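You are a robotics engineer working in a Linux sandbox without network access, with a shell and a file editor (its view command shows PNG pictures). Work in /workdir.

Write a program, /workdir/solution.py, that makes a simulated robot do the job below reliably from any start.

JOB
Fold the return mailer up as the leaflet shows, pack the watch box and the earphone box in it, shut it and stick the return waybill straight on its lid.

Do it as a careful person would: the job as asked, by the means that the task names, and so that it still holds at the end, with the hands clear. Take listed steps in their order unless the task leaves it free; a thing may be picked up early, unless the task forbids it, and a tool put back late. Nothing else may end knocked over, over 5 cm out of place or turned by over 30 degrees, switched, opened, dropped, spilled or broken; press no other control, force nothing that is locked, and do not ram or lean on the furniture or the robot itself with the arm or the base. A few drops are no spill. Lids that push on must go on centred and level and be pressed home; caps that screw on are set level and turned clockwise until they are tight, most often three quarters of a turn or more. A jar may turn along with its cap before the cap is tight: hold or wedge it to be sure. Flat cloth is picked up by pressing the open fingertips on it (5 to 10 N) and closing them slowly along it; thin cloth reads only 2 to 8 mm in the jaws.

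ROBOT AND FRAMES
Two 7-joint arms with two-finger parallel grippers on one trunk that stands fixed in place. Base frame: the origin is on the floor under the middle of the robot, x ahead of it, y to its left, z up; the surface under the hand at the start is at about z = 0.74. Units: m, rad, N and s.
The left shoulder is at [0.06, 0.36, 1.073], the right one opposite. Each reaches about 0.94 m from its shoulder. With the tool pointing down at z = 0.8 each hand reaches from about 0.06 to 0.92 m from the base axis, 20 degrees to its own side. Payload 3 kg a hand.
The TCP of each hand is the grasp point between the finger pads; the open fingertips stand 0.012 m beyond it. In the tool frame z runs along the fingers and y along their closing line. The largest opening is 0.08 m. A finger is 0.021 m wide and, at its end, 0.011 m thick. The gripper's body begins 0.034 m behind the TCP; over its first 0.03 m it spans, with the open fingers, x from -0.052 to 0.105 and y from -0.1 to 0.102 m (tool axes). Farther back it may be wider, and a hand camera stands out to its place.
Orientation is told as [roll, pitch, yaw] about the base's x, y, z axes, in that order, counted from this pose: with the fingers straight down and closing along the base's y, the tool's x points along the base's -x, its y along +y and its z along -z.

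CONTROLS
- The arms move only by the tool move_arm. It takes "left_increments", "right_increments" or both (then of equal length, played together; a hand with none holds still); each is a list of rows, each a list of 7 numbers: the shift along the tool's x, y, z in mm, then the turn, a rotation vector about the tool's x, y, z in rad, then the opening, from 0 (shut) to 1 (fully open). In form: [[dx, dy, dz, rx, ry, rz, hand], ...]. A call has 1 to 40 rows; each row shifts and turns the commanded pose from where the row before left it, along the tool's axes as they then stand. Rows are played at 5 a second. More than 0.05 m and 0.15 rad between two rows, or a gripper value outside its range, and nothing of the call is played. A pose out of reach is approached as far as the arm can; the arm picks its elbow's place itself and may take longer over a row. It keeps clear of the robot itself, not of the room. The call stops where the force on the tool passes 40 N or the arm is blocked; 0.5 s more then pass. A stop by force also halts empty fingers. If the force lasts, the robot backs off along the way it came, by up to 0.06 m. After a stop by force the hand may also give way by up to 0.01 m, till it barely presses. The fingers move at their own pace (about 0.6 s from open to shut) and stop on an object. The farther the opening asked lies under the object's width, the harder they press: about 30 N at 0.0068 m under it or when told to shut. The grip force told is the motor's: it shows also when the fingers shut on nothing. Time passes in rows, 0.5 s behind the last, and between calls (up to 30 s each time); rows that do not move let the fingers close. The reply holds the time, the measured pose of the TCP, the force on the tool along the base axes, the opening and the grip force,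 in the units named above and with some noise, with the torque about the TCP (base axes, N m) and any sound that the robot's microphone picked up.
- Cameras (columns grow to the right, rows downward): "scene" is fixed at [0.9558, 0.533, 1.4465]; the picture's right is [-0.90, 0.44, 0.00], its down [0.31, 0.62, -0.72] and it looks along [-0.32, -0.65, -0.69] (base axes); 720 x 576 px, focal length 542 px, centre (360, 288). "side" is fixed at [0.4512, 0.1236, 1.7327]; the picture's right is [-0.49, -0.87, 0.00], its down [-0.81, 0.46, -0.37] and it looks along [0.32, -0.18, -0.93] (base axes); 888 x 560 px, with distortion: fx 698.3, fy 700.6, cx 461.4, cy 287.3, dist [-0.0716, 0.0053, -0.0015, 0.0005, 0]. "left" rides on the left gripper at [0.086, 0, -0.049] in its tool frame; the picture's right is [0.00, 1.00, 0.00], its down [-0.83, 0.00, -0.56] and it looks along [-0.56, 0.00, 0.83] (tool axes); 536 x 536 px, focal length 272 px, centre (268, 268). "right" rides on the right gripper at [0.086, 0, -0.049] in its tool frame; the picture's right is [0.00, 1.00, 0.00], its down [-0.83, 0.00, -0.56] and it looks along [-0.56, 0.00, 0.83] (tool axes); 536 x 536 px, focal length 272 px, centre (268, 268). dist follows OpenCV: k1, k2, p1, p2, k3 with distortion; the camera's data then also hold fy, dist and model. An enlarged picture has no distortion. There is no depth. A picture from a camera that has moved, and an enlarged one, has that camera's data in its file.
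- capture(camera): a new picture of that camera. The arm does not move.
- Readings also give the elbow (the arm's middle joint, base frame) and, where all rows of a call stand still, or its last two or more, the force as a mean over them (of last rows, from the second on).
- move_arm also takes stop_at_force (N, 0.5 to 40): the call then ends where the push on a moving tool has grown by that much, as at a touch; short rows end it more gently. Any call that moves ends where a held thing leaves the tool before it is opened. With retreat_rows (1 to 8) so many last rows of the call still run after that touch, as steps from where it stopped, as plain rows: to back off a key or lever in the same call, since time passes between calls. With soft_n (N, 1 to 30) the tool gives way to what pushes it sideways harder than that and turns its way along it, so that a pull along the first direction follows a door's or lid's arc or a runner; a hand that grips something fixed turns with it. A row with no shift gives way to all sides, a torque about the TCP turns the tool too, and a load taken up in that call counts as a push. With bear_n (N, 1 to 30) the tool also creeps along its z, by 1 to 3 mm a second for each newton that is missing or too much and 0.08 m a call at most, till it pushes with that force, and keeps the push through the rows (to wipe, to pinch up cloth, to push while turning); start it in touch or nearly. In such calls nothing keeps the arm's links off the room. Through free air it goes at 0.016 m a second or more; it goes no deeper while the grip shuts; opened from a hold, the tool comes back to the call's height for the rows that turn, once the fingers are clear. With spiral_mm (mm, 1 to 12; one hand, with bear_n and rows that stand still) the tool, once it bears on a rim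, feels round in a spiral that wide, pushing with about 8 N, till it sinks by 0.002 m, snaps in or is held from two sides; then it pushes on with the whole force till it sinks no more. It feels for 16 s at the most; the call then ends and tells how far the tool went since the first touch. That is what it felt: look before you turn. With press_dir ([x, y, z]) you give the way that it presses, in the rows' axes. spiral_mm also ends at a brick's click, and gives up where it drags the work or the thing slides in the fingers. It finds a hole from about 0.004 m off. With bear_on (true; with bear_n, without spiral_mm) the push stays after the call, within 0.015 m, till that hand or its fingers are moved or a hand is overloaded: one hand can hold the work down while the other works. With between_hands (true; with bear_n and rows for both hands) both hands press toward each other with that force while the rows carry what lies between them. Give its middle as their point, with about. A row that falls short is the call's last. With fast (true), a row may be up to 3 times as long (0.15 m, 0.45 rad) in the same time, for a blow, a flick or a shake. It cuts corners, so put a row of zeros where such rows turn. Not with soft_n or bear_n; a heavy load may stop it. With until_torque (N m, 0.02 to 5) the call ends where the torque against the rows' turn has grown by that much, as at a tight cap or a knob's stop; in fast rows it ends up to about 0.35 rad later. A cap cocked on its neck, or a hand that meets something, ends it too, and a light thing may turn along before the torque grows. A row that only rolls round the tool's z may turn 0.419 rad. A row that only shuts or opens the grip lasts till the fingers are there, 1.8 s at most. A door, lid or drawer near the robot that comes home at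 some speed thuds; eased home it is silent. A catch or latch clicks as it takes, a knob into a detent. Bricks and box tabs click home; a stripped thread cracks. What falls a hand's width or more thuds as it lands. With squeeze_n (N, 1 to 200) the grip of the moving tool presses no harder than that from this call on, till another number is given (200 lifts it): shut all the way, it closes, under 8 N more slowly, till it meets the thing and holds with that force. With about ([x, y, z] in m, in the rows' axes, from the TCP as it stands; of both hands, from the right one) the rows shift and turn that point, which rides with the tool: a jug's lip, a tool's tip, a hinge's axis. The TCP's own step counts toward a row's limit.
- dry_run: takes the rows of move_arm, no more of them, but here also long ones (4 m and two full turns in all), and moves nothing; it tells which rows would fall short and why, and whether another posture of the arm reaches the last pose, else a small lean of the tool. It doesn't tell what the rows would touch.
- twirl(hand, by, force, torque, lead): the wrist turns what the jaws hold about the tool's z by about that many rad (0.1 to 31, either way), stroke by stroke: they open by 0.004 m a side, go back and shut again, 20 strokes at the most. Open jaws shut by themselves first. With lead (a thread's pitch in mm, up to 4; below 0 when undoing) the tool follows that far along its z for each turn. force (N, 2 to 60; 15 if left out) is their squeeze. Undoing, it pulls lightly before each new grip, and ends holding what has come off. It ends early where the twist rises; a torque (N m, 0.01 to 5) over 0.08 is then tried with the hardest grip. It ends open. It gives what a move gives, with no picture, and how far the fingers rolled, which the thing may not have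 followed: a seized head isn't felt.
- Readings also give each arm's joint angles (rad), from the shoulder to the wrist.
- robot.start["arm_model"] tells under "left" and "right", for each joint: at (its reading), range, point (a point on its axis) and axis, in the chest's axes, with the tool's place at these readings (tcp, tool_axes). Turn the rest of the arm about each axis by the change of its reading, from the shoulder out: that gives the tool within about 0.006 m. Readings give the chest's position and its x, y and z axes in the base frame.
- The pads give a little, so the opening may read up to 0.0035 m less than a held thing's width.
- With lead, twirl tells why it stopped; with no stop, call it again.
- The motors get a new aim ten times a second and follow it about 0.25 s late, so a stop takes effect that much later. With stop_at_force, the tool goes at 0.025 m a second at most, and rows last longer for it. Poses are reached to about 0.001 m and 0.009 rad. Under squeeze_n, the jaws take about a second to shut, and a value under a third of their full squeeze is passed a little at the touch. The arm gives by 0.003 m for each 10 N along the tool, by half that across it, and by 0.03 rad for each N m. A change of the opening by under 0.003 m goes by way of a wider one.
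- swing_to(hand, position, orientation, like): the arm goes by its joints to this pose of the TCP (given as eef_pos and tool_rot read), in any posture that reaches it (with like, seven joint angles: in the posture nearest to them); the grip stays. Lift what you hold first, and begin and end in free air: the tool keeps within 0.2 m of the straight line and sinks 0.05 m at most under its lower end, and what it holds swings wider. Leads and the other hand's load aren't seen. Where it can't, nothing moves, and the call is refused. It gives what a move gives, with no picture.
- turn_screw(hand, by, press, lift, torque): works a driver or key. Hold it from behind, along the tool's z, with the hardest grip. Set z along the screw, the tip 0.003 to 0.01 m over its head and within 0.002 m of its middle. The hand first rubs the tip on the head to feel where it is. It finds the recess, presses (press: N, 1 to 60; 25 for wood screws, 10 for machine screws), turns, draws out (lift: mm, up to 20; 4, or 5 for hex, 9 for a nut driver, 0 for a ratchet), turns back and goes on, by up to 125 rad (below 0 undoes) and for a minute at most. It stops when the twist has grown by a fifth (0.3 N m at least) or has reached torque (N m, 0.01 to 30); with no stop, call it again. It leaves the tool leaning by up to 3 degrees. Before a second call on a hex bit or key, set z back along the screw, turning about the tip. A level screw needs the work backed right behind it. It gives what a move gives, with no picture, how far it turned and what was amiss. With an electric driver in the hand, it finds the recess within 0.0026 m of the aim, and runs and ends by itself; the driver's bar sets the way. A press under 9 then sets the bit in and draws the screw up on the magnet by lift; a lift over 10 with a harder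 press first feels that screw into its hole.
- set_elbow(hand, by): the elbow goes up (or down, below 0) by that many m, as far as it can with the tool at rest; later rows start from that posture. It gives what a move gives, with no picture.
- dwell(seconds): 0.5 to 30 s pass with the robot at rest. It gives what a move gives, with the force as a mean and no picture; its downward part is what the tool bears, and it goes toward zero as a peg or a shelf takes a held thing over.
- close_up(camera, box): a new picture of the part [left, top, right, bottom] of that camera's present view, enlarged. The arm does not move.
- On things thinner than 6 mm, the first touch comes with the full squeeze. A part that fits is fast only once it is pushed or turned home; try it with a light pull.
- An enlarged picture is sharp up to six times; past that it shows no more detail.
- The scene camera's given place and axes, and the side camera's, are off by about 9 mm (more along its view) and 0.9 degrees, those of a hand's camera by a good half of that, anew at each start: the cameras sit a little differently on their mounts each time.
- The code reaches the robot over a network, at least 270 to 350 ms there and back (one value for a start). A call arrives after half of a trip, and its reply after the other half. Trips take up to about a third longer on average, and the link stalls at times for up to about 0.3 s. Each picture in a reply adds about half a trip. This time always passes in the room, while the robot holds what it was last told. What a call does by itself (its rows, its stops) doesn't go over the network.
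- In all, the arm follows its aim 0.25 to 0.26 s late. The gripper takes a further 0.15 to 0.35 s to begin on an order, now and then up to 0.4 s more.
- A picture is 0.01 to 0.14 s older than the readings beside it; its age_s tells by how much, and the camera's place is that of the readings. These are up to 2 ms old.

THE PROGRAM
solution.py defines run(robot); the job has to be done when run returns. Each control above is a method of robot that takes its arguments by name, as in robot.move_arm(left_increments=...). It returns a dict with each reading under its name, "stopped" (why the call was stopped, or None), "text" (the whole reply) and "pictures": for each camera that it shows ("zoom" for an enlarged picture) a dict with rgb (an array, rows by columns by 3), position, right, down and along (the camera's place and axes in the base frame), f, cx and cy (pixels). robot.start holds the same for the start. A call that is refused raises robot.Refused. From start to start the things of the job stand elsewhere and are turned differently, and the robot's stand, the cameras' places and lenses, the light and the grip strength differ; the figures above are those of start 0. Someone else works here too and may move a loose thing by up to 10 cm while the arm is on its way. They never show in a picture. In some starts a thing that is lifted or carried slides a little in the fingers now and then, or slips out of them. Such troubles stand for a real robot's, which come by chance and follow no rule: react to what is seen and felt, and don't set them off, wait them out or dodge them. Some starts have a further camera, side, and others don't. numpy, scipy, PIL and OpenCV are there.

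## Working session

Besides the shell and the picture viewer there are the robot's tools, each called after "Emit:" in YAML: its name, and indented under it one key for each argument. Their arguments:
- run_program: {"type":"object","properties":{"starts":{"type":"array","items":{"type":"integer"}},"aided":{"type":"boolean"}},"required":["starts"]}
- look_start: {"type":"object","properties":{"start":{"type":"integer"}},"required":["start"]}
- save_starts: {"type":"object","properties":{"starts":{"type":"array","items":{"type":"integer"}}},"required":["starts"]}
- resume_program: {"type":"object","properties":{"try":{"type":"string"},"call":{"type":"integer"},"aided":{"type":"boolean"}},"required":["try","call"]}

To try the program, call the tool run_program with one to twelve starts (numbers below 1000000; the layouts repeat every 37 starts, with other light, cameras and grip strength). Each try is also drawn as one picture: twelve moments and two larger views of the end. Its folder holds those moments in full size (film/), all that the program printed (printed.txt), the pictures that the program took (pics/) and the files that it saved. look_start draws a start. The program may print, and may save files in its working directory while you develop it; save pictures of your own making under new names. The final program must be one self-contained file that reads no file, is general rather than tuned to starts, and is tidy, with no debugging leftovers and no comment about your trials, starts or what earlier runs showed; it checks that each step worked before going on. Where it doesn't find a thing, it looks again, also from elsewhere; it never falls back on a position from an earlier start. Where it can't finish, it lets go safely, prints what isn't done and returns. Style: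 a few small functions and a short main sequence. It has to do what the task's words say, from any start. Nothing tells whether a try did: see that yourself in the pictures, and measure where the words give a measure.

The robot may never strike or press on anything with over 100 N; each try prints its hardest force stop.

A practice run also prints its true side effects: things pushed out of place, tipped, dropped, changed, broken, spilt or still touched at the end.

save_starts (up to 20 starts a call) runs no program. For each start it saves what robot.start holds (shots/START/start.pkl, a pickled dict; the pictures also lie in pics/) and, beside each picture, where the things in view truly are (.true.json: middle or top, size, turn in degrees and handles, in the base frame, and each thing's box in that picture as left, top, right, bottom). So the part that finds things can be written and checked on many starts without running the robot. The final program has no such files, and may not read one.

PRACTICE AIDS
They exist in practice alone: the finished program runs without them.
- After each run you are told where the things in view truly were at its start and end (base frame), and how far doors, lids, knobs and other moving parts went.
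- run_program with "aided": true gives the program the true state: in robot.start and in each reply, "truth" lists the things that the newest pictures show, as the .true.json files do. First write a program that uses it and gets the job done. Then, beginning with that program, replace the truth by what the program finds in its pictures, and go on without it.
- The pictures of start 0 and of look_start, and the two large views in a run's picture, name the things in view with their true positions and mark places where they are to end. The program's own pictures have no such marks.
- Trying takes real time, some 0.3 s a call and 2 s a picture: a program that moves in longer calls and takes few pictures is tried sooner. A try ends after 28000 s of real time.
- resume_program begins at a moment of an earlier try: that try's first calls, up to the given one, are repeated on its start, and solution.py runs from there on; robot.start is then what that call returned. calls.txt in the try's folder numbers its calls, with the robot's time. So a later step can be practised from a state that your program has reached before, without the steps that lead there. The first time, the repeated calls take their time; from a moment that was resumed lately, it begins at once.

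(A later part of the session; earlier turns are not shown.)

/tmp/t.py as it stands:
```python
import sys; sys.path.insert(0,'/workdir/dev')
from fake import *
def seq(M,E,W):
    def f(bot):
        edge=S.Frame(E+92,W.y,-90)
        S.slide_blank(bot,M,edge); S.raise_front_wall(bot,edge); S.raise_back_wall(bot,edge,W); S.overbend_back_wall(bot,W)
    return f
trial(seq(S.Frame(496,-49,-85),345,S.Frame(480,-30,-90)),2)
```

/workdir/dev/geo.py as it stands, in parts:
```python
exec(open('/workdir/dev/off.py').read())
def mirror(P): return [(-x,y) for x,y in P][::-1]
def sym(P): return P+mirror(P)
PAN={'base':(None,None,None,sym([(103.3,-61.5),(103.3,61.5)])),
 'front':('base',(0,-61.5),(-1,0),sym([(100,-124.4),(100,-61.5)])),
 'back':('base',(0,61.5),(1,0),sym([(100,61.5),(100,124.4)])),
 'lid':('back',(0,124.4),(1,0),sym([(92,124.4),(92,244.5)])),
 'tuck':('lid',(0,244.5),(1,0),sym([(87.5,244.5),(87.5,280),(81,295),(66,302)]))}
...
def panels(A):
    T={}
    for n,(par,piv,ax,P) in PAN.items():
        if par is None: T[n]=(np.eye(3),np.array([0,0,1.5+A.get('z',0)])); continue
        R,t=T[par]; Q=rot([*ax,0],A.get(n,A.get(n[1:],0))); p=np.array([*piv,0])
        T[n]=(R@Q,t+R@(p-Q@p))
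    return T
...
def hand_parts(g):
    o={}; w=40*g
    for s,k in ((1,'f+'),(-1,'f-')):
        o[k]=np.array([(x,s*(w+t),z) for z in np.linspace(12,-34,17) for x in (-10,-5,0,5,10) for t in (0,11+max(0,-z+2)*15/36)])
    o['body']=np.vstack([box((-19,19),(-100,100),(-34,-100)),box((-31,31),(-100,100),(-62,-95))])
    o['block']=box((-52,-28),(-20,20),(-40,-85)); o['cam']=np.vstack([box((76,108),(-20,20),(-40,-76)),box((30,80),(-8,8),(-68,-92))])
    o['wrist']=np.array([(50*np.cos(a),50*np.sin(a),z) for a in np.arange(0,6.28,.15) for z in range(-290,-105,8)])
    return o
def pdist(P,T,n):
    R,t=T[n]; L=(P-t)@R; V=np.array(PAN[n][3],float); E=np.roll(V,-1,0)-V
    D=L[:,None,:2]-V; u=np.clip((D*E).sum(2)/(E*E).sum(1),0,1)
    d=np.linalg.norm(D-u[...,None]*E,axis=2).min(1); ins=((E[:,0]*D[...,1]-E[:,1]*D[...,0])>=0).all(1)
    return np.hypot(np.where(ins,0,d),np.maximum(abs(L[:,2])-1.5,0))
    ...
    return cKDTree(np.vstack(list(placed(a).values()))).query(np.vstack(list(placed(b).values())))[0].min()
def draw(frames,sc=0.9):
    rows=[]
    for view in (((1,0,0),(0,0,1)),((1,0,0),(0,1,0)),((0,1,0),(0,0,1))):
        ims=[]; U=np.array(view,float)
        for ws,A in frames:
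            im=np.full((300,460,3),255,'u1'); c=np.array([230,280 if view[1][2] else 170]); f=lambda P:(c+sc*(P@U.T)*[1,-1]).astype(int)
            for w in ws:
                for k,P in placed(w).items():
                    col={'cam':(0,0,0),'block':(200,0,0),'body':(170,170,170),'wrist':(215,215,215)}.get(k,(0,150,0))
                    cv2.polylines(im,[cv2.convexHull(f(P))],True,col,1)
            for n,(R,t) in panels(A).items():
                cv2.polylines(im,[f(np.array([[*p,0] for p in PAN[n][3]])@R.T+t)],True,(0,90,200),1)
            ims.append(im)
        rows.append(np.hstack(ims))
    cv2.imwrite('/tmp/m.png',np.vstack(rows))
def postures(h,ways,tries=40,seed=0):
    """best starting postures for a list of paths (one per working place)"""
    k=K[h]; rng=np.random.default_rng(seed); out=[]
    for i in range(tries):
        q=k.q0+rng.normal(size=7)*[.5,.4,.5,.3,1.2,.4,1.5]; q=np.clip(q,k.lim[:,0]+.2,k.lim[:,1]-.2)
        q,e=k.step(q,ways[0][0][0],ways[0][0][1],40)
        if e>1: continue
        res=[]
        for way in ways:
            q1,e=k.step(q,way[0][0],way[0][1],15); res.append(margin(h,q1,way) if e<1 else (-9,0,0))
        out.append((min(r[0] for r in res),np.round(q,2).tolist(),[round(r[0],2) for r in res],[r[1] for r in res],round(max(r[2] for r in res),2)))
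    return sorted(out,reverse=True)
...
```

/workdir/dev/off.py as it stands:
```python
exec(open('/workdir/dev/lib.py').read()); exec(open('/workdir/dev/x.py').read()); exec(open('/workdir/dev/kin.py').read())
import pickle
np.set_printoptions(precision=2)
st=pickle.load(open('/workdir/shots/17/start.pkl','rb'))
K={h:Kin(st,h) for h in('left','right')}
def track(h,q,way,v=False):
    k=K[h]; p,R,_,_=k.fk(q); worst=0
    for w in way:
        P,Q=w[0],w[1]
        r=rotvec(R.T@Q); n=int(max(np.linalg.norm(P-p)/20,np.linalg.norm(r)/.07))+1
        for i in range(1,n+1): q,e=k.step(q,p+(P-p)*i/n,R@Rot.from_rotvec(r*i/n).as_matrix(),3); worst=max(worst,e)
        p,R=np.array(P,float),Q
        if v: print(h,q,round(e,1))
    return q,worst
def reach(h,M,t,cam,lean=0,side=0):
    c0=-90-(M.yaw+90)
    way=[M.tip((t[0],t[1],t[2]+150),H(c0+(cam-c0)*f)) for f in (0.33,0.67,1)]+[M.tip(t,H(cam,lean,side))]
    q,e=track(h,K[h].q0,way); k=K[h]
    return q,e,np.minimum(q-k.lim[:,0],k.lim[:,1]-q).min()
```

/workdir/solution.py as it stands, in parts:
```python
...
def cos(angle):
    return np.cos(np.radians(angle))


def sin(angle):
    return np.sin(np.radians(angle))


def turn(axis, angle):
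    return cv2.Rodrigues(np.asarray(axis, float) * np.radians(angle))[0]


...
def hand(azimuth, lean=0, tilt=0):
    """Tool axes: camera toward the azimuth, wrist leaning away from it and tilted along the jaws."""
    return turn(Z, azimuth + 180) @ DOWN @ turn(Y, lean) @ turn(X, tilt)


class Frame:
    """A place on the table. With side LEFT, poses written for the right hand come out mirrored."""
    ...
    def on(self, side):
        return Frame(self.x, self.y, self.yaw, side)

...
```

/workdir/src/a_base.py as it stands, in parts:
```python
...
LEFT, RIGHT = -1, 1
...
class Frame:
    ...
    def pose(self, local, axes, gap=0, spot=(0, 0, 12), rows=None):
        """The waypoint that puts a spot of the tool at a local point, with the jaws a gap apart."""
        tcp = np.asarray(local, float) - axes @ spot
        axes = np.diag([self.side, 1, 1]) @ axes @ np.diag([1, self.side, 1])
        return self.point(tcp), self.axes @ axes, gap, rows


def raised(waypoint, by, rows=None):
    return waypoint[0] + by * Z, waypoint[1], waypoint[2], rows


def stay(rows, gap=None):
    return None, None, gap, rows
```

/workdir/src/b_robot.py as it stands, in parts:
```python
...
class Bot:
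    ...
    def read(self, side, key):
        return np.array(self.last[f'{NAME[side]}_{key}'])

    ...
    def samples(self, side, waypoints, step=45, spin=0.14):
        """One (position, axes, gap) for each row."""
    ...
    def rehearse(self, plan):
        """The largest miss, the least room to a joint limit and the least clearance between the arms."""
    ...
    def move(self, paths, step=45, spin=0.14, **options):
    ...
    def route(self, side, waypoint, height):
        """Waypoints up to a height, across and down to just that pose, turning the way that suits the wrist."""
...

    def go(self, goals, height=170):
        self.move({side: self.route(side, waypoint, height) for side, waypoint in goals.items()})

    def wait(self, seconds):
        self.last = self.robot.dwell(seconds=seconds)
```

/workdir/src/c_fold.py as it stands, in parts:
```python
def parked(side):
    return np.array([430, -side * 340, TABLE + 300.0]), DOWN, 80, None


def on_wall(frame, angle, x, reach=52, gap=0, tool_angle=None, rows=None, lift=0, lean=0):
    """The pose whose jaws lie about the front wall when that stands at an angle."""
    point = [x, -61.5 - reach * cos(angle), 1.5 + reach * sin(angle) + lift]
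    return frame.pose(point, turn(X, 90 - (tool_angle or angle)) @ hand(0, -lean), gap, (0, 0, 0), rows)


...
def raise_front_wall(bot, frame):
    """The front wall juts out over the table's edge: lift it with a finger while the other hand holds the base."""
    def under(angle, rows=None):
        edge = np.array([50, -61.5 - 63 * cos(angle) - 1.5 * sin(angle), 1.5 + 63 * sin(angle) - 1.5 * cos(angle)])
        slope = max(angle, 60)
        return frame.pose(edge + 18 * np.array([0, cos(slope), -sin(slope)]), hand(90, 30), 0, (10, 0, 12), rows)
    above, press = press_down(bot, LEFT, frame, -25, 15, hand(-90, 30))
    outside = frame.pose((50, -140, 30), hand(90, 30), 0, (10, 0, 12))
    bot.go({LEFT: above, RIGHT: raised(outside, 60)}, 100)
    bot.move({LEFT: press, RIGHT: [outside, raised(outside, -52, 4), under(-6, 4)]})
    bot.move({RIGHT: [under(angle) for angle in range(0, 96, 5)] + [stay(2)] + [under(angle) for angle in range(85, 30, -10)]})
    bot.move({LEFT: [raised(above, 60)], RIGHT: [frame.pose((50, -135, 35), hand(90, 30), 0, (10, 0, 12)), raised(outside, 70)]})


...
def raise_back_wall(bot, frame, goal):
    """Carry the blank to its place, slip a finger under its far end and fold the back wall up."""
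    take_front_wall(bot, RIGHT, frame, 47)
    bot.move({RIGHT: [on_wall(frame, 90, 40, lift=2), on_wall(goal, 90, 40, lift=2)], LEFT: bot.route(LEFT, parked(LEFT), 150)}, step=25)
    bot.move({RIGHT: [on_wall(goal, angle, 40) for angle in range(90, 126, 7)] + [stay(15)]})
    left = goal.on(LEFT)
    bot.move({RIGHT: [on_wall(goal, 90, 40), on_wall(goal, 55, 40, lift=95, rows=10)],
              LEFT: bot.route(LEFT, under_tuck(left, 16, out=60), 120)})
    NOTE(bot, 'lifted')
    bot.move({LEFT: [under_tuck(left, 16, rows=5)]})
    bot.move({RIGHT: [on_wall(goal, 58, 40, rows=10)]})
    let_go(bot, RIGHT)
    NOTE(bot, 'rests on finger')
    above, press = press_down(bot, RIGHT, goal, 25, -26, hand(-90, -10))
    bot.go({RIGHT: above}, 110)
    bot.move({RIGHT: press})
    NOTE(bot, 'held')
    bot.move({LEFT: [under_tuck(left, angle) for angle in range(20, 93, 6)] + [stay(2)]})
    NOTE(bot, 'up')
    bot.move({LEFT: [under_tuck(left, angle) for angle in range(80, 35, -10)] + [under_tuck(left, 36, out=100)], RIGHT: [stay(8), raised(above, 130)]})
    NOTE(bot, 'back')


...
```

View /workdir/runs/023_start17/film.png

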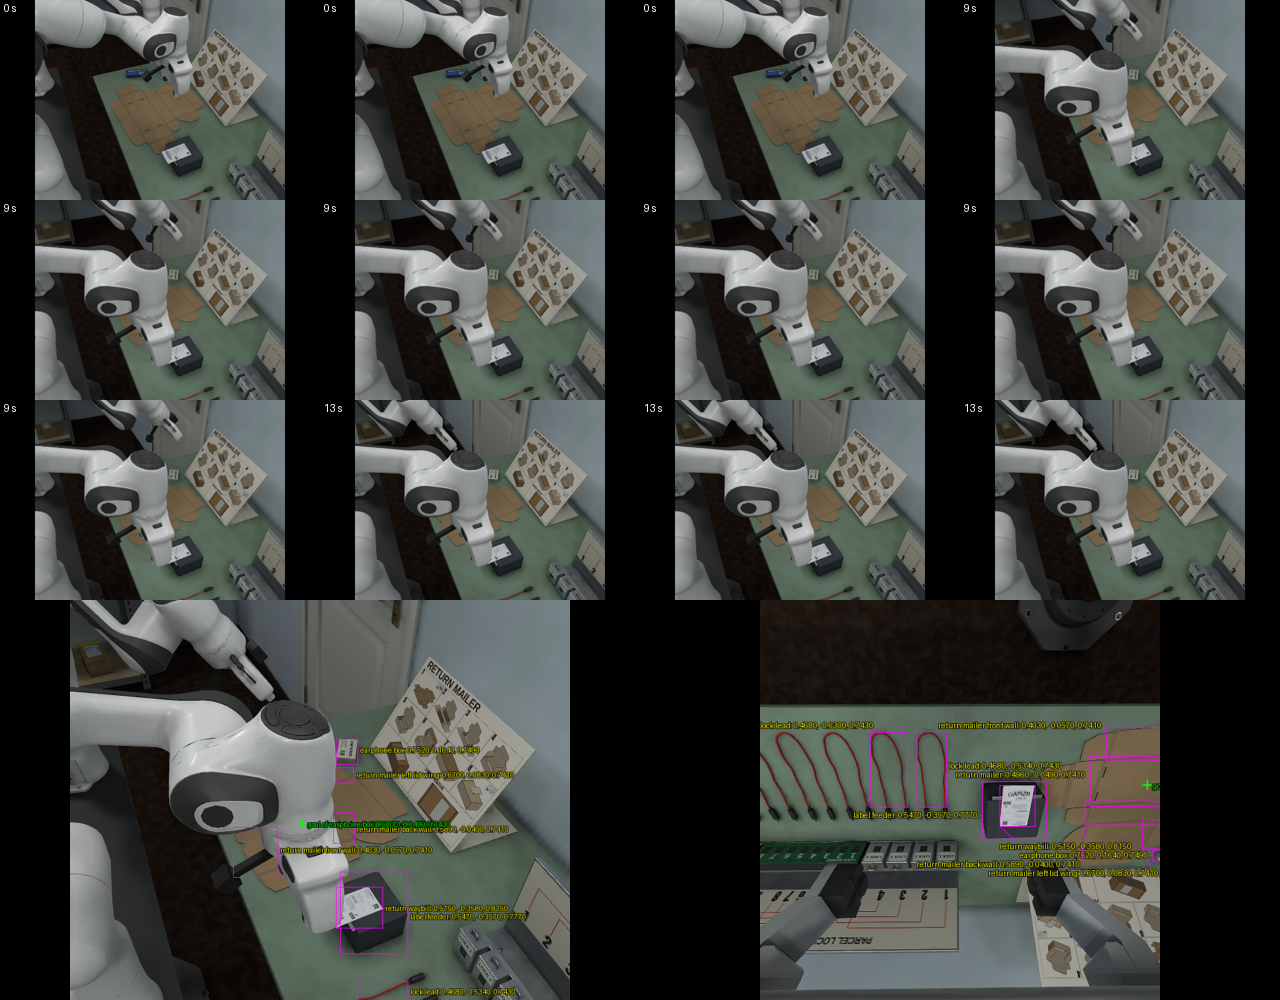

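```bash
cd /workdir; python3 - <<'E'
import re
s=open('src/b_robot.py').read()
old=s[s.index("    def go(self"):s.index("    def wait(")]
new='''    def go(self, goals, height=170):
        """Travel over everything to the goals; one hand waits for the other where they would meet."""
        routes = {side: self.route(side, waypoint, height) for side, waypoint in goals.items()}
        orders = [routes] + [{**routes, side: [stay(len(self.samples(-side, routes[-side])))] + routes[side]}
                             for side in routes if -side in routes]
        clearances = []
        for order in orders:
            clearances.append(self.rehearse({side: self.samples(side, path) for side, path in order.items()})[2])
            if clearances[-1] > 15:
                break
        self.move(orders[np.argmax(clearances)])

'''
s=s.replace(old,new); open('src/b_robot.py','w').write(s)
E
./mk; python3 /tmp/t.py
```

```text
4s slide_blank:256 room (0.18, 'l7') clear 119 fast 0.13 [0.5, 0.6, -0.0, 2.2, 0.0, 0.4, 1.9] [0.2, 0.6, 0.0, 2.2, -0.1, 0.4, 1.6]
7s slide_blank:257 room (0.19, 'l7') clear 119 fast 0.0 [0.5, 0.6, -0.0, 2.2, 0.0, 0.4, 1.9] [0.2, 0.6, 0.0, 2.2, -0.1, 0.4, 1.6]
8s slide_blank:258 room (0.18, 'l7') clear 119 fast 0.01 [0.5, 0.6, -0.0, 2.2, 0.0, 0.4, 1.9] [0.2, 0.6, 0.0, 2.2, -0.1, 0.4, 1.6]
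11s slide_blank:259 room (0.19, 'l7') clear 119 fast 0.02 [0.5, 0.5, -0.0, 2.3, 0.0, 0.3, 1.8] [0.3, 0.5, 0.0, 2.4, -0.0, 0.2, 1.8]
13s slide_blank:260 room (0.24, 'l7') clear 119 fast 0.09 [0.5, 0.3, -0.0, 2.4, 0.0, 0.5, 1.8] [0.3, 0.2, 0.0, 2.5, -0.0, 0.5, 1.7]
22s raise_front_wall:271 room (0.22, 'r4') clear 57 fast 0.14 [0.5, 0.3, -0.0, 2.4, 0.0, 0.5, 1.8] [0.4, 0.0, 0.5, 2.8, -1.6, 0.4, -0.7]
25s raise_front_wall:271 room (0.23, 'r4') clear 59 fast 0.15 [0.3, 0.7, 0.4, 1.9, 0.1, 1.0, 0.6] [0.4, 0.0, 0.5, 2.8, -1.6, 0.4, -0.7]
29s raise_front_wall:272 room (0.28, 'r4') clear 50 fast 0.16 [0.3, 0.7, 0.3, 1.9, 0.1, 1.0, 0.6] [0.4, 0.5, 0.5, 2.6, -2.1, 0.7, -0.4]
36s raise_front_wall:273 room (0.39, 'r4') clear 21 fast 0.04 [0.3, 0.7, 0.3, 1.9, 0.1, 1.0, 0.6] [0.3, 0.4, 0.5, 2.6, -2.0, 0.6, -0.5]
37s raise_front_wall:274 room (0.22, 'r4') clear 56 fast 0.19 [0.3, 0.5, 0.4, 1.9, 0.1, 1.1, 0.6] [0.4, -0.0, 0.5, 2.8, -1.6, 0.4, -0.7]
41s raise_back_wall:300>take_front_wall:281 room (0.13, 'r4') clear 9 fast 0.4 [0.3, 0.5, 0.4, 1.9, 0.1, 1.1, 0.6] [0.1, 0.2, 0.7, 2.7, -1.7, 0.4, 0.8]
45s raise_back_wall:300>take_front_wall:282 room (0.38, 'r4') clear 26 fast 0.04 [0.3, 0.5, 0.4, 1.9, 0.1, 1.1, 0.6] [0.1, 0.4, 0.7, 2.6, -1.9, 0.5, 0.9]
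50s raise_back_wall:301 room (0.37, 'l4') clear 0 fast 0.32 [-0.0, -0.5, 0.1, 2.7, 0.1, 1.0, 0.0] [-0.2, 0.5, 0.8, 2.4, -0.9, 0.5, -0.3]
55s raise_back_wall:302 room (0.59, 'r4') clear 266 fast 0.16 [-0.0, -0.5, 0.1, 2.7, 0.1, 1.0, 0.0] [-0.3, 0.9, 0.9, 2.0, -0.4, 1.1, -0.7]
60s raise_back_wall:304 room (0.37, 'l4') clear 234 fast 0.15 [-0.1, 1.1, 0.3, 1.4, 1.1, 1.0, 0.8] [0.1, 0.0, 0.6, 2.6, -1.6, 0.4, 0.7]
62s raise_back_wall:307 room (0.64, 'l2') clear 290 fast 0.02 [-0.0, 1.1, 0.4, 1.4, 1.1, 0.9, 0.9] [0.1, 0.0, 0.6, 2.6, -1.6, 0.4, 0.7]
64s raise_back_wall:308 room (0.4, 'r4') clear 251 fast 0.04 [-0.0, 1.1, 0.4, 1.4, 1.1, 0.9, 0.9] [0.1, 0.4, 0.6, 2.5, -2.0, 0.6, 0.9]
66s raise_back_wall:309>let_go:289 room (0.44, 'r4') clear 251 fast 0.13 [-0.0, 1.1, 0.4, 1.4, 1.1, 0.9, 0.9] [0.1, 0.2, 0.6, 2.6, -1.7, 0.4, 0.7]
71s raise_back_wall:312 room (0.43, 'r4') clear 180 fast 0.15 [-0.0, 1.1, 0.4, 1.4, 1.1, 0.9, 0.9] [0.2, 0.5, 0.4, 2.4, -1.0, 0.3, 1.5]
74s raise_back_wall:313 room (0.52, 'r7') clear 178 fast 0.02 [-0.0, 1.1, 0.4, 1.4, 1.1, 0.9, 0.9] [0.2, 0.6, 0.3, 2.3, -1.1, 0.3, 1.6]
78s raise_back_wall:315 room (0.68, 'l2') clear 86 fast 0.07 [-0.2, 0.3, 0.5, 2.2, 1.5, 0.9, 0.7] [0.2, 0.6, 0.3, 2.3, -1.1, 0.3, 1.6]
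82s raise_back_wall:317 room (0.52, 'r7') clear 97 fast 0.21 [-0.2, 0.8, 0.4, 1.7, 1.1, 1.0, 0.8] [-0.1, 0.1, 0.8, 2.5, -0.4, 0.5, 1.0]
89s overbend_back_wall:324 room (0.48, 'l4') clear 159 fast 0.23 [-0.1, 0.4, 0.5, 2.5, 0.4, 0.2, -1.5] [-0.6, 1.0, 0.7, 1.7, 0.7, 0.9, 1.0]
93s overbend_back_wall:325 room (0.52, 'l4') clear 286 fast 0.03 [-0.0, 0.5, 0.4, 2.5, 0.3, 0.1, -1.6] [-0.5, 1.0, 0.8, 1.7, 0.8, 0.8, 1.0]
98s overbend_back_wall:326 room (0.31, 'r4') clear 193 fast 0.09 [-0.0, 0.5, 0.4, 2.5, 0.3, 0.1, -1.6] [-1.0, 0.6, 1.2, 2.7, 1.6, 0.6, 0.2]
109s overbend_back_wall:329 room (0.32, 'r4') clear 193 fast 0.15 [-0.0, 0.5, 0.4, 2.5, 0.3, 0.1, -1.6] [-0.9, 0.6, 1.0, 2.2, 0.9, 0.9, 0.9]
111s overbend_back_wall:330 room (0.48, 'l4') clear 351 fast 0.13 [-0.2, 0.0, 0.6, 2.6, 0.5, 0.5, -1.6] [-0.9, 0.6, 1.0, 2.2, 0.9, 0.9, 0.9]
ok 111s [0.13, 0.37]
```

```bash
cd /workdir; python3 - <<'E'
s=open('src/c_fold.py').read()
s=s.replace("bot.move({LEFT: [raised(above, 60)], RIGHT: [frame.pose((50, -135, 35)","bot.move({LEFT: bot.route(LEFT, parked(LEFT), 150), RIGHT: [frame.pose((50, -135, 35)")
s=s.replace("on_wall(goal, 90, 40, lift=2)], LEFT: bot.route(LEFT, parked(LEFT), 150)}, step=25)","on_wall(goal, 90, 40, lift=2)]}, step=25)")
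open('src/c_fold.py','w').write(s)
E
./mk; sed -i 's/,2)$/,1)/' /tmp/t.py; python3 /tmp/t.py
```

```text
44s raise_back_wall:300>take_front_wall:281 room (0.13, 'r4') clear 267 fast 0.4 [-0.1, -0.5, 0.1, 2.7, 0.1, 1.0, 0.0] [0.1, 0.2, 0.7, 2.7, -1.7, 0.4, 0.8]
ok 110s [0.13, 21.14]
```

Emit:
run_program:
  starts: [17]
  aided: true

```text
start 17: the program ran to its end; ended at 117 s after 28 calls; force stops 0; side effects: none; picture: runs/024_start17/film.png
truly, at the start (base frame, m): return mailer middle [0.496, -0.049, 0.741], turned -85.0 degrees; watch box middle [0.57, 0.255, 0.749], turned -16.0 degrees; return mailer inside top [0.5, -0.049, 0.743], turned -85.0 degrees; earphone box middle [0.752, 0.164, 0.749], turned -120.0 degrees; return waybill middle [0.515, -0.358, 0.815], turned -88.0 degrees; return mailer left back ear middle [0.576, 0.086, 0.741], turned to 0.0 degrees (shut 90.0, open 0.0); return mailer left lid wing middle [0.67, 0.083, 0.741], turned to 0.0 degrees (shut 90.0, open 0.0); return mailer left inner wall middle [0.477, 0.154, 0.741], turned to 0.0 degrees (shut 90.0, open 0.0); return mailer left wall top middle [0.48, 0.12, 0.741], turned to 0.0 degrees (shut 90.0, open 0.0); return mailer left outer wall middle [0.484, 0.086, 0.741], turned to 0.0 degrees (shut 90.0, open 0.0); label feeder middle [0.547, -0.357, 0.777], turned -88.0 degrees; return mailer right inner wall middle [0.514, -0.252, 0.741], turned to 0.0 degrees (shut 90.0, open 0.0); return mailer right wall top middle [0.511, -0.218, 0.741], turned to 0.0 degrees (shut 90.0, open 0.0); return mailer lid middle [0.68, -0.032, 0.741], turned to -0.0 degrees (shut 90.0, open 0.0); return mailer right outer wall middle [0.508, -0.183, 0.741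], turned to 0.0 degrees (shut 90.0, open 0.0); return mailer back wall middle [0.589, -0.04, 0.741], turned to -0.0 degrees (shut 90.0, open 0.0)
truly, at the end (base frame, m): return mailer middle [0.483, -0.028, 0.742], turned -90.0 degrees; watch box middle [0.57, 0.255, 0.749], turned -16.0 degrees; return mailer inside top [0.487, -0.028, 0.743], turned -90.0 degrees; earphone box middle [0.756, 0.112, 0.749], turned -119.0 degrees; return waybill middle [0.515, -0.358, 0.815], turned -88.0 degrees; return mailer left wall top middle [0.484, 0.142, 0.742], turned to -0.5 degrees (shut 90.0, open 0.0); return mailer left front ear middle [0.405, 0.1, 0.767], turned to 0.1 degrees (shut 90.0, open 0.0); return mailer left inner wall middle [0.484, 0.176, 0.742], turned to 0.5 degrees (shut 90.0, open 0.0); return mailer left outer wall middle [0.483, 0.107, 0.742], turned to 0.0 degrees (shut 90.0, open 0.0); return mailer left back ear middle [0.575, 0.099, 0.742], turned to 0.3 degrees (shut 90.0, open 0.0); return mailer right back ear middle [0.575, -0.155, 0.748], turned to 12.7 degrees (shut 90.0, open 0.0); label feeder middle [0.547, -0.357, 0.777], turned -88.0 degrees; return mailer right lid wing middle [0.668, -0.144, 0.742], turned to 0.7 degrees (shut 90.0, open 0.0); return mailer right inner wall middle [0.483, -0.232, 0.742], turned to 0.7 degrees (shut 90.0, open 0.0); return mailer right wall top middle [0.483, -0.198, 0.742], turned to 0.8 degrees (shut 90.0, open 0.0); return mailer right outer wall middle [0.483, -0.163, 0.742], turned to 0.1 degrees (shut 90.0, open 0.0)
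truly, parts that move: return mailer left back ear turns from 90 (shut) to 0 (open) degrees: 0 at the start, 0 to 0.3 on the way, 0.3 at the end; return mailer left lid wing turns from 90 (shut) to 0 (open) degrees: 0 at the start, -2.3 to 0.2 on the way, 0.2 at the end; return mailer left inner wall turns from 90 (shut) to 0 (open) degrees: 0 at the start, 0 to 0.6 on the way, 0.5 at the end; return mailer left wall top turns from 90 (shut) to 0 (open) degrees: 0 at the start, -0.5 to 0.1 on the way, -0.5 at the end; return mailer left outer wall turns from 90 (shut) to 0 (open) degrees: 0 at the start, -0.1 to 1.9 on the way, 0 at the end; return mailer right inner wall turns from 90 (shut) to 0 (open) degrees: 0 at the start, 0 to 0.8 on the way, 0.7 at the end; return mailer right wall top turns from 90 (shut) to 0 (open) degrees: 0 at the start, 0 to 0.9 on the way, 0.8 at the end; return mailer lid turns from 90 (shut) to 0 (open) degrees: -0 at the start, -0 to 1.3 on the way, 0 at the end
13s slid | Louter=2 Rbackear=12 | M [444. -33.  89.] -90.0 2  | FL [-0.3  2.3 -0.4] FR [ 0.8 -2.3 -1. ] 
41s front | front=40 Rbackear=13 | M [443. -30.   0.] -91.0 0  | FL [ 0.  -0.1 -0.2] FR [-0.7  0.8  0.6] 
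62s lifted | front=41 | M [481. -28.  74.] -90.0 15  | FL [ 0.1 -0.2  3.4] FR [ 0.  -0.3 -1.2] 
70s rests on finger | front=57 | M [482. -28.   1.] -90.0 0  | FL [0.8 0.1 1.6] FR [-0.4 -0.4 -0.8] 
78s held | front=57 Rbackear=13 | M [483. -28.   0.] -90.0 0  | FL [ 0.5 -0.2  2.1] FR [-5.1 -3.6 18.3] 
82s up | front=57 Rbackear=13 | M [483. -27.   0.] -90.0 0  | FL [-0.9 -0.3  0.2] FR [-4.7 -3.7 18.5] 
86s back | front=57 Rbackear=13 | M [483. -28.   1.] -90.0 0  | FL [0.4 0.1 0.6] FR [ 0.4  0.3 -0.4] 
103s over | front=57 | M [483. -28.   1.] -90.0 0  | FL [-6.4  1.4 17. ] FR [0.3 0.  0.1] 
117s back | Rbackear=13 | M [483. -28.   1.] -90.0 0  | FL [-0.2 -0.6 -1. ] FR [-0.6 -0.1  0.2]
```

View /workdir/runs/024_start17/film.png

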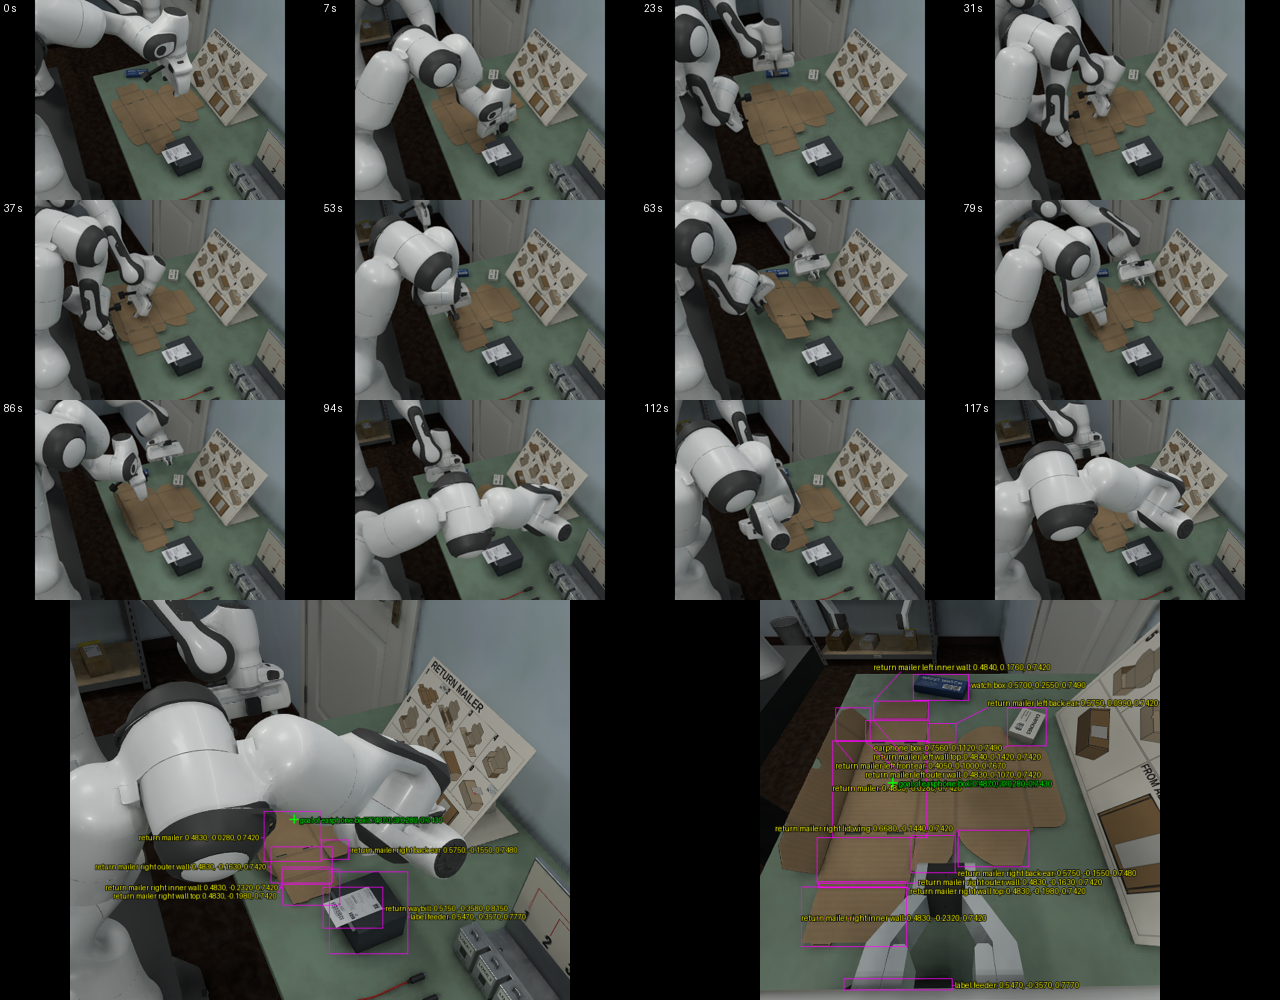

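```bash
cd /workdir; ls runs/024_start17/film; cat runs/024_start17/calls.txt | cut -c1-150; cat dev/mont.py
```

```text
00_0s.png
01_7s.png
02_23s.png
03_31s.png
04_37s.png
05_53s.png
06_63s.png
07_79s.png
08_86s.png
09_94s.png
10_112s.png
11_117s.png
1 4.4 s move_arm
2 6.9 s move_arm
3 8.4 s move_arm
4 11.5 s move_arm
5 13.4 s move_arm
6 23.0 s move_arm
7 26.7 s move_arm
8 30.6 s move_arm
9 37.1 s move_arm
10 41.0 s move_arm
11 45.4 s move_arm
12 49.9 s move_arm
13 52.5 s move_arm
14 57.6 s move_arm
15 62.4 s move_arm
16 64.3 s move_arm
17 67.2 s move_arm
18 70.2 s move_arm
19 74.7 s move_arm
20 78.5 s move_arm
21 82.4 s move_arm
22 85.7 s move_arm
23 93.7 s move_arm
24 97.6 s move_arm
25 103.0 s move_arm
26 111.8 s dwell
27 115.5 s move_arm
28 117.1 s move_arm
import sys
from PIL import Image, ImageDraw
def mont(files,cols,w,out='/tmp/m.png'):
    ims=[Image.open(f).convert('RGB') for f in files]
    h=max(int(i.size[1]*w/i.size[0]) for i in ims)
    W=Image.new('RGB',(cols*w,h*((len(ims)+cols-1)//cols)))
    for k,(i,f) in enumerate(zip(ims,files)):
        i=i.resize((w,int(i.size[1]*w/i.size[0])),Image.LANCZOS); ImageDraw.Draw(i).text((3,3),f.split('/')[-1],fill='yellow')
        W.paste(i,(k%cols*w,k//cols*h))
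    W.save(out)
if __name__=='__main__': mont(sys.argv[3:],int(sys.argv[1]),int(sys.argv[2]))
```

View /workdir/runs/024_start17/film/06_63s.png

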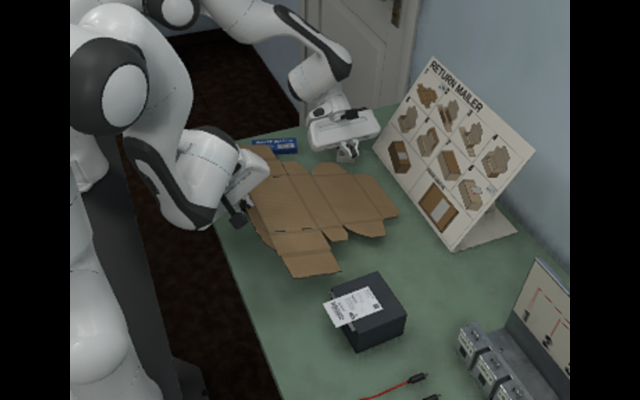

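```bash
cd /workdir; python3 - <<'E'
s=open('dev/geo.py').read()
body=s[s.index('def mirror'):s.index('M0=Fr')]
body=body.replace('rot([*ax,0],','S.turn([*ax,0],').replace('w=40*g','w=g/2')
draw=s[s.index('def draw'):s.index('def postures')]
open('dev/g.py','w').write('''import sys; sys.path.insert(0,'/workdir/dev')
from fake import *
from solution import *
'''+body+'''
M0=S.Frame(0,0,0); M0.origin=np.zeros(3)
def L0():
    f=M0.on(LEFT); f.origin=np.zeros(3); return f
def placed(w): return {k:w[0]+P@w[1].T for k,P in hand_parts(w[2]).items()}
def clear(w,A,lim=8):
    T=panels(A); out=[]
    for k,P in placed(w).items():
        for n in PAN:
            d=pdist(P,T,n).min()
            if d<(lim if k[0]!='f' else 3): out.append(f'{k}/{n}:{d:.0f}')
        if P[:,2].min()<lim and k[0]!='f' or P[:,2].min()<1: out.append(f'{k}/table:{P[:,2].min():.0f}')
    return ' '.join(out)
def hgap(a,b):
    from scipy.spatial import cKDTree
    return cKDTree(np.vstack(list(placed(a).values()))).query(np.vstack(list(placed(b).values())))[0].min()
'''+draw)
E
cat > /tmp/a.py <<'E'
exec(open('/workdir/dev/g.py').read())
def ear(frame,end,phi,z,yaw,lean,gap,r=42):
    # pad of the finger that lies behind the ear
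    p=(100+r*cos(phi)+3*sin(phi), end*(61.5-r*sin(phi)+3*cos(phi)), z)
    ax=hand(180-end*yaw,lean)
    s=np.sign(ax[1,1])*end
    return frame.pose(p,ax,gap,(0,s*gap/2,6))
for end,name in ((1,'bear'),(-1,'fear')):
  for phi,z,yaw,lean,gap in ((-15,36,0,45,80),(0,36,0,45,80),(30,36,5,45,80),(60,38,15,45,70),(90,40,30,45,50),(110,42,45,40,30),(130,42,60,40,20),(150,42,75,35,10)):
    A={'front':80,'back':88,'R'+name:max(phi,0)}
    print(name,phi,clear(ear(M0,end,phi,z,yaw,lean,gap),A))
E
python3 /tmp/a.py
```

```text
bear -15 
bear 0 f+/Rbear:0
bear 30 f+/Rbear:0
bear 60 f+/Rbear:0 f-/Rfear:0 body/Rfear:0
bear 90 f+/Rbear:0 body/front:0 body/Rfear:0 block/Rfear:7
bear 110 f+/Rbear:0 body/front:0 block/Rfear:7 cam/lid:3
bear 130 f+/Rbear:0 body/front:5 block/front:7 cam/lid:0
bear 150 f+/Rbear:0 f-/Rbear:0 cam/lid:0
fear -15 
fear 0 f-/Rfear:0
fear 30 f+/Rbear:2 f-/Rfear:0
fear 60 f+/Rbear:0 f-/Rfear:0 body/Rbear:0 body/Rwing:0
fear 90 f+/back:0 f+/lid:1 f+/Rwing:2 f-/Rfear:0 body/back:0 body/lid:0 body/Rbear:0 body/Rwing:0 block/Rbear:1 wrist/Rwing:0
fear 110 f-/Rfear:0 body/back:0 body/lid:0 body/Rwing:0 block/Rbear:0 block/Rwing:0 wrist/lid:0 wrist/Rwing:0
fear 130 f-/Rfear:0 body/back:0 body/lid:0 body/Rwing:0 block/back:0 block/lid:0 block/Rbear:4 block/Rwing:0 wrist/lid:0 wrist/tuck:0 wrist/Rwing:1
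fear 150 f+/Rfear:0 f-/Rfear:0 body/lid:0 block/lid:3 wrist/lid:0 wrist/tuck:0 wrist/Rwing:0
```

```bash
cd /workdir; cat >> dev/g.py <<'E'
def gaps(w,As,skip=()):
    best=(999,'')
    P=placed(w)
    for A in As:
        T=panels(A)
        for k,Q in P.items():
            best=min(best,(Q[:,2].min()-3,k+'/table'))
            for n in PAN:
                if n[0]=='L' or (k[0],n) in skip or (k,n) in skip: continue
                best=min(best,(pdist(Q[::2] if len(Q)>400 else Q,T,n).min(),k+'/'+n))
    return best
def search(f,x0,sig,lo,hi,n=250,seed=0):
    rng=np.random.default_rng(seed); x=np.array(x0,float); v=f(x)
    for i in range(n):
        y=np.clip(x+rng.normal(size=len(x))*sig*(1-i/n*.85)*(rng.random(len(x))<.6),lo,hi); u=f(y)
        if u[0]>v[0]: x,v=y,u
    return x.round(),v
E
cat > /tmp/a.py <<'E'
exec(open('/workdir/dev/g.py').read())
def ear(phi,z,yaw,lean,tilt,gap,r=40):
    p=(100+r*cos(phi)+3*sin(phi), (61.5-r*sin(phi)+3*cos(phi)), z)
    ax=hand(180-yaw,lean,tilt)
    return M0.pose(p,ax,gap,(0,gap/2,8))
x=[36,0,45,0,80]
for phi in (-15,30,60,90,110,130,150):
    As=[{'front':90,'back':b,'Rbear':max(phi,0),'Rfear':70} for b in (86,97)]
    x,v=search(lambda x:gaps(ear(phi,*x),As,[('f+','Rbear')]),x,np.array([5,10,8,8,20]),[25,-30,0,-40,0],[48,100,70,40,80],120)
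    print(phi,x,v,flush=True)
E
time python3 /tmp/a.py
```

```text
-15 [ 48. -27.  38. -18.  80.] (np.float64(13.588077259940345), 'body/Rwing')
30 [ 46. -14.  54.  -9.  80.] (np.float64(24.294231090415867), 'block/Rinner')
60 [48. -9. 64.  1. 80.] (np.float64(19.023689087056194), 'body/Rwing')
90 [42. -2. 68. 12. 80.] (np.float64(9.969286061899622), 'body/Rwing')
110 [38. -8. 70. 12. 80.] (np.float64(3.895412002569194), 'body/Rwing')
130 [38. -8. 70. 12. 80.] (np.float64(0.0), 'body/Rwing')
150 [38. -8. 70. 12. 80.] (np.float64(0.0), 'body/Rwing')
real	1m56.839s
user	1m54.296s
sys	0m2.478s
```

```bash
cd /workdir; cat > /tmp/a.py <<'E'
exec(open('/workdir/dev/g.py').read())
def ear(phi,z,yaw,lean,tilt,gap,r=40):
    p=(100+r*cos(phi)+3*sin(phi), (61.5-r*sin(phi)+3*cos(phi)), z)
    ax=hand(180-yaw,lean,tilt)
    return M0.pose(p,ax,gap,(0,gap/2,8))
for row in ((-15,40,0,55,0,80),(0,40,0,55,0,80),(30,42,0,55,0,70),(60,44,8,55,5,45),(90,44,20,55,10,20),(105,44,28,55,10,10),(120,44,35,52,10,0)):
    As=[{'front':90,'back':b,'Rbear':max(row[0],0),'Rfear':75} for b in (86,97)]
    print(row,gaps(ear(*row),As,[('f','Rbear'),('f','Rfear')]),clear(ear(*row),As[0],12))
def fe(phi,r=42,z=38):
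    p=(100+r*cos(phi)+11*sin(phi), -(61.5-r*sin(phi)+11*cos(phi)), z)
    return M0.pose(p,hand(-90,-10),80,(0,45,12))
for phi in (-15,0,30,60,90,120,150):
    w=fe(phi); print(phi,w[0].round(),clear(w,{'front':90,'back':88,'Rfear':max(phi,0)},12),hgap(w,on_wall(L0(),90,55,lean=10)))
print(clear(on_wall(L0(),90,55,lean=10),{'front':90,'back':88},12))
print(hand(-90))
E
time python3 /tmp/a.py
```

```text
(-15, 40, 0, 55, 0, 80) (np.float64(0.0), 'cam/Rwing') 
(0, 40, 0, 55, 0, 80) (np.float64(0.0), 'cam/Rwing') f+/Rbear:0
(30, 42, 0, 55, 0, 70) (np.float64(10.848902048285552), 'cam/Rwing') f+/Rbear:0
(60, 44, 8, 55, 5, 45) (np.float64(6.714826173320512), 'cam/Rwing') f+/Rbear:0 f-/Rfear:0
(90, 44, 20, 55, 10, 20) (np.float64(0.0), 'cam/Rwing') f+/Rbear:0 f-/Rfear:0
(105, 44, 28, 55, 10, 10) (np.float64(0.0), 'cam/Rwing') f+/Rbear:0 f-/Rbear:0 f-/Rfear:3 body/front:6 body/Rfear:6 body/Rwing:12
(120, 44, 35, 52, 10, 0) (np.float64(0.0), 'body/Rwing') f+/Rbear:0 f-/Rbear:0 body/front:0 body/Rfear:1 body/Rwing:6 block/Rfear:9 cam/lid:4
-15 [183. -85.  50.]  93.49215549719534
0 [187. -75.  50.] f+/Rfear:0 97.74718940682278
30 [187. -52.  50.] f+/Rfear:0 97.61928073672709
60 [176. -33.  50.] f+/Rfear:0 86.26309625448903
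90 [156. -22.  50.] f+/Rfear:0 66.74852145091164
120 [134. -22.  50.] f+/Rfear:0 44.28109992567201
150 [114. -33.  50.] f+/Rfear:0 24.873800276487195
f+/front:0 f-/front:0
[[-0. -1.  0.]
 [-1.  0.  0.]
 [ 0.  0. -1.]]
real	0m6.053s
user	0m5.568s
sys	0m0.442s
```

```bash
cd /workdir; cat >> dev/g.py <<'E'
def _samp(n,d=5):
    V=np.array(PAN[n][3],float); lo,hi=V.min(0),V.max(0); E=np.roll(V,-1,0)-V
    G=np.array(np.meshgrid(np.arange(lo[0],hi[0],2*d),np.arange(lo[1],hi[1],2*d))).reshape(2,-1).T
    G=G[[cv2.pointPolygonTest(V.astype('f4'),(float(a),float(b)),False)>0 for a,b in G]]
    B=np.vstack([v+np.linspace(0,1,int(np.linalg.norm(e)/d)+2)[:,None]*e for v,e in zip(V,E)])
    P=np.vstack([G,B]); return np.c_[P,np.zeros(len(P))]
SAMP={n:_samp(n) for n in PAN}
def cloud(As,drop=''):
    P,N=[],[]
    for A in As:
        for n,(R,t) in panels(A).items():
            if n[0] in drop: continue
            P.append(SAMP[n]@R.T+t); N+=[n]*len(P[-1])
    return np.vstack(P),np.array(N)
def boxes(g):
    w=g/2; B={'body':((-19,-102,-100),(19,102,-34)),'body2':((-31,-102,-95),(31,102,-62)),'block':((-52,-20,-85),(-28,20,-40)),'cam':((76,-20,-76),(108,20,-40)),'arm':((30,-8,-92),(80,8,-68)),'wrist':((-45,-45,-300),(45,45,-105))}
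    for s,k in ((1,'f+'),(-1,'f-')):
        for j,(z0,z1,t) in enumerate(((-2,12,11),(-18,-2,18),(-34,-18,25))): B[k+str(j)]=((-10.5,min(s*w,s*(w+t)),z0),(10.5,max(s*w,s*(w+t)),z1))
    return B
def fast(w,C,skip=(),extra=None):
    P,N=C; L=(P-w[0])@w[1]; best=(999,'')
    for k,(lo,hi) in boxes(w[2]).items():
        lo,hi=np.array(lo),np.array(hi); q=abs(L-(lo+hi)/2)-(hi-lo)/2
        d=np.linalg.norm(np.maximum(q,0),axis=1)+np.minimum(q.max(1),0)-1.5
        for a,n in skip:
            if k.startswith(a): d[N==n]=999
        i=d.argmin(); best=min(best,(round(float(d[i]),1),k+'/'+N[i]))
        z=w[0][2]+w[1][2]@((lo+hi)/2)-abs(w[1][2])@((hi-lo)/2); best=min(best,(round(float(z),1)-3,k+'/table'))
    return best
E
cat > /tmp/a.py <<'E'
exec(open('/workdir/dev/g.py').read())
def ear(phi,z,yaw,lean,tilt,gap,r=40):
    p=(100+r*cos(phi)+3*sin(phi), (61.5-r*sin(phi)+3*cos(phi)), z)
    ax=hand(180-yaw,lean,tilt)
    return M0.pose(p,ax,gap,(0,gap/2,8))
for end in (95,110,125):
  PH=(-15,25,60,(60+end)/2,end)
  C=[cloud([{'front':90,'back':b,'Rbear':max(p,0),'Rfear':75} for b in (86,97)],'L') for p in PH]
  def f(x): return min(fast(ear(p,*(x[:5]+(x[5:]-x[:5])*max(p,0)/end)),c,[('f','Rbear'),('f','Rfear')])+(p,) for p,c in zip(PH,C))
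  for seed,x0 in enumerate(([40,-10,50,-10,80,42,20,60,10,30],[40,0,45,0,80,42,60,40,0,20])):
    print(end,*search(f,x0,np.array([4,10,8,8,20]*2),[25,-40,0,-40,0]*2,[46,100,62,40,80]*2,400,seed),flush=True)
E
time python3 /tmp/a.py
```

```text
95 [ 35. -24.  31. -27.  34.  39.  21.  58.  16.  58.] (5.9, 'body2/Rwing', -15)
95 [39. -3. 49. -4. 45. 46. 77. 20. -4. 21.] (-12.5, 'cam/Rwing', -15)
110 [ 40.  -9.  52. -25.  68.  41.  19.  62.   7.  37.] (5.3, 'cam/Rwing', -15)
110 [ 41.  -6.  43. -19.  79.  41.  24.  62.  13.  46.] (6.7, 'body/Rwing', 110)
125 [ 33. -14.  36. -18.  61.  33.  20.  62.  17.  57.] (1.2, 'body2/Rwing', 125)
125 [ 36.  -4.  28. -10.  69.  46.  37.  55.  11.  49.] (-2.4, 'body/front', 125)
real	2m10.396s
user	2m10.271s
sys	0m0.103s
```

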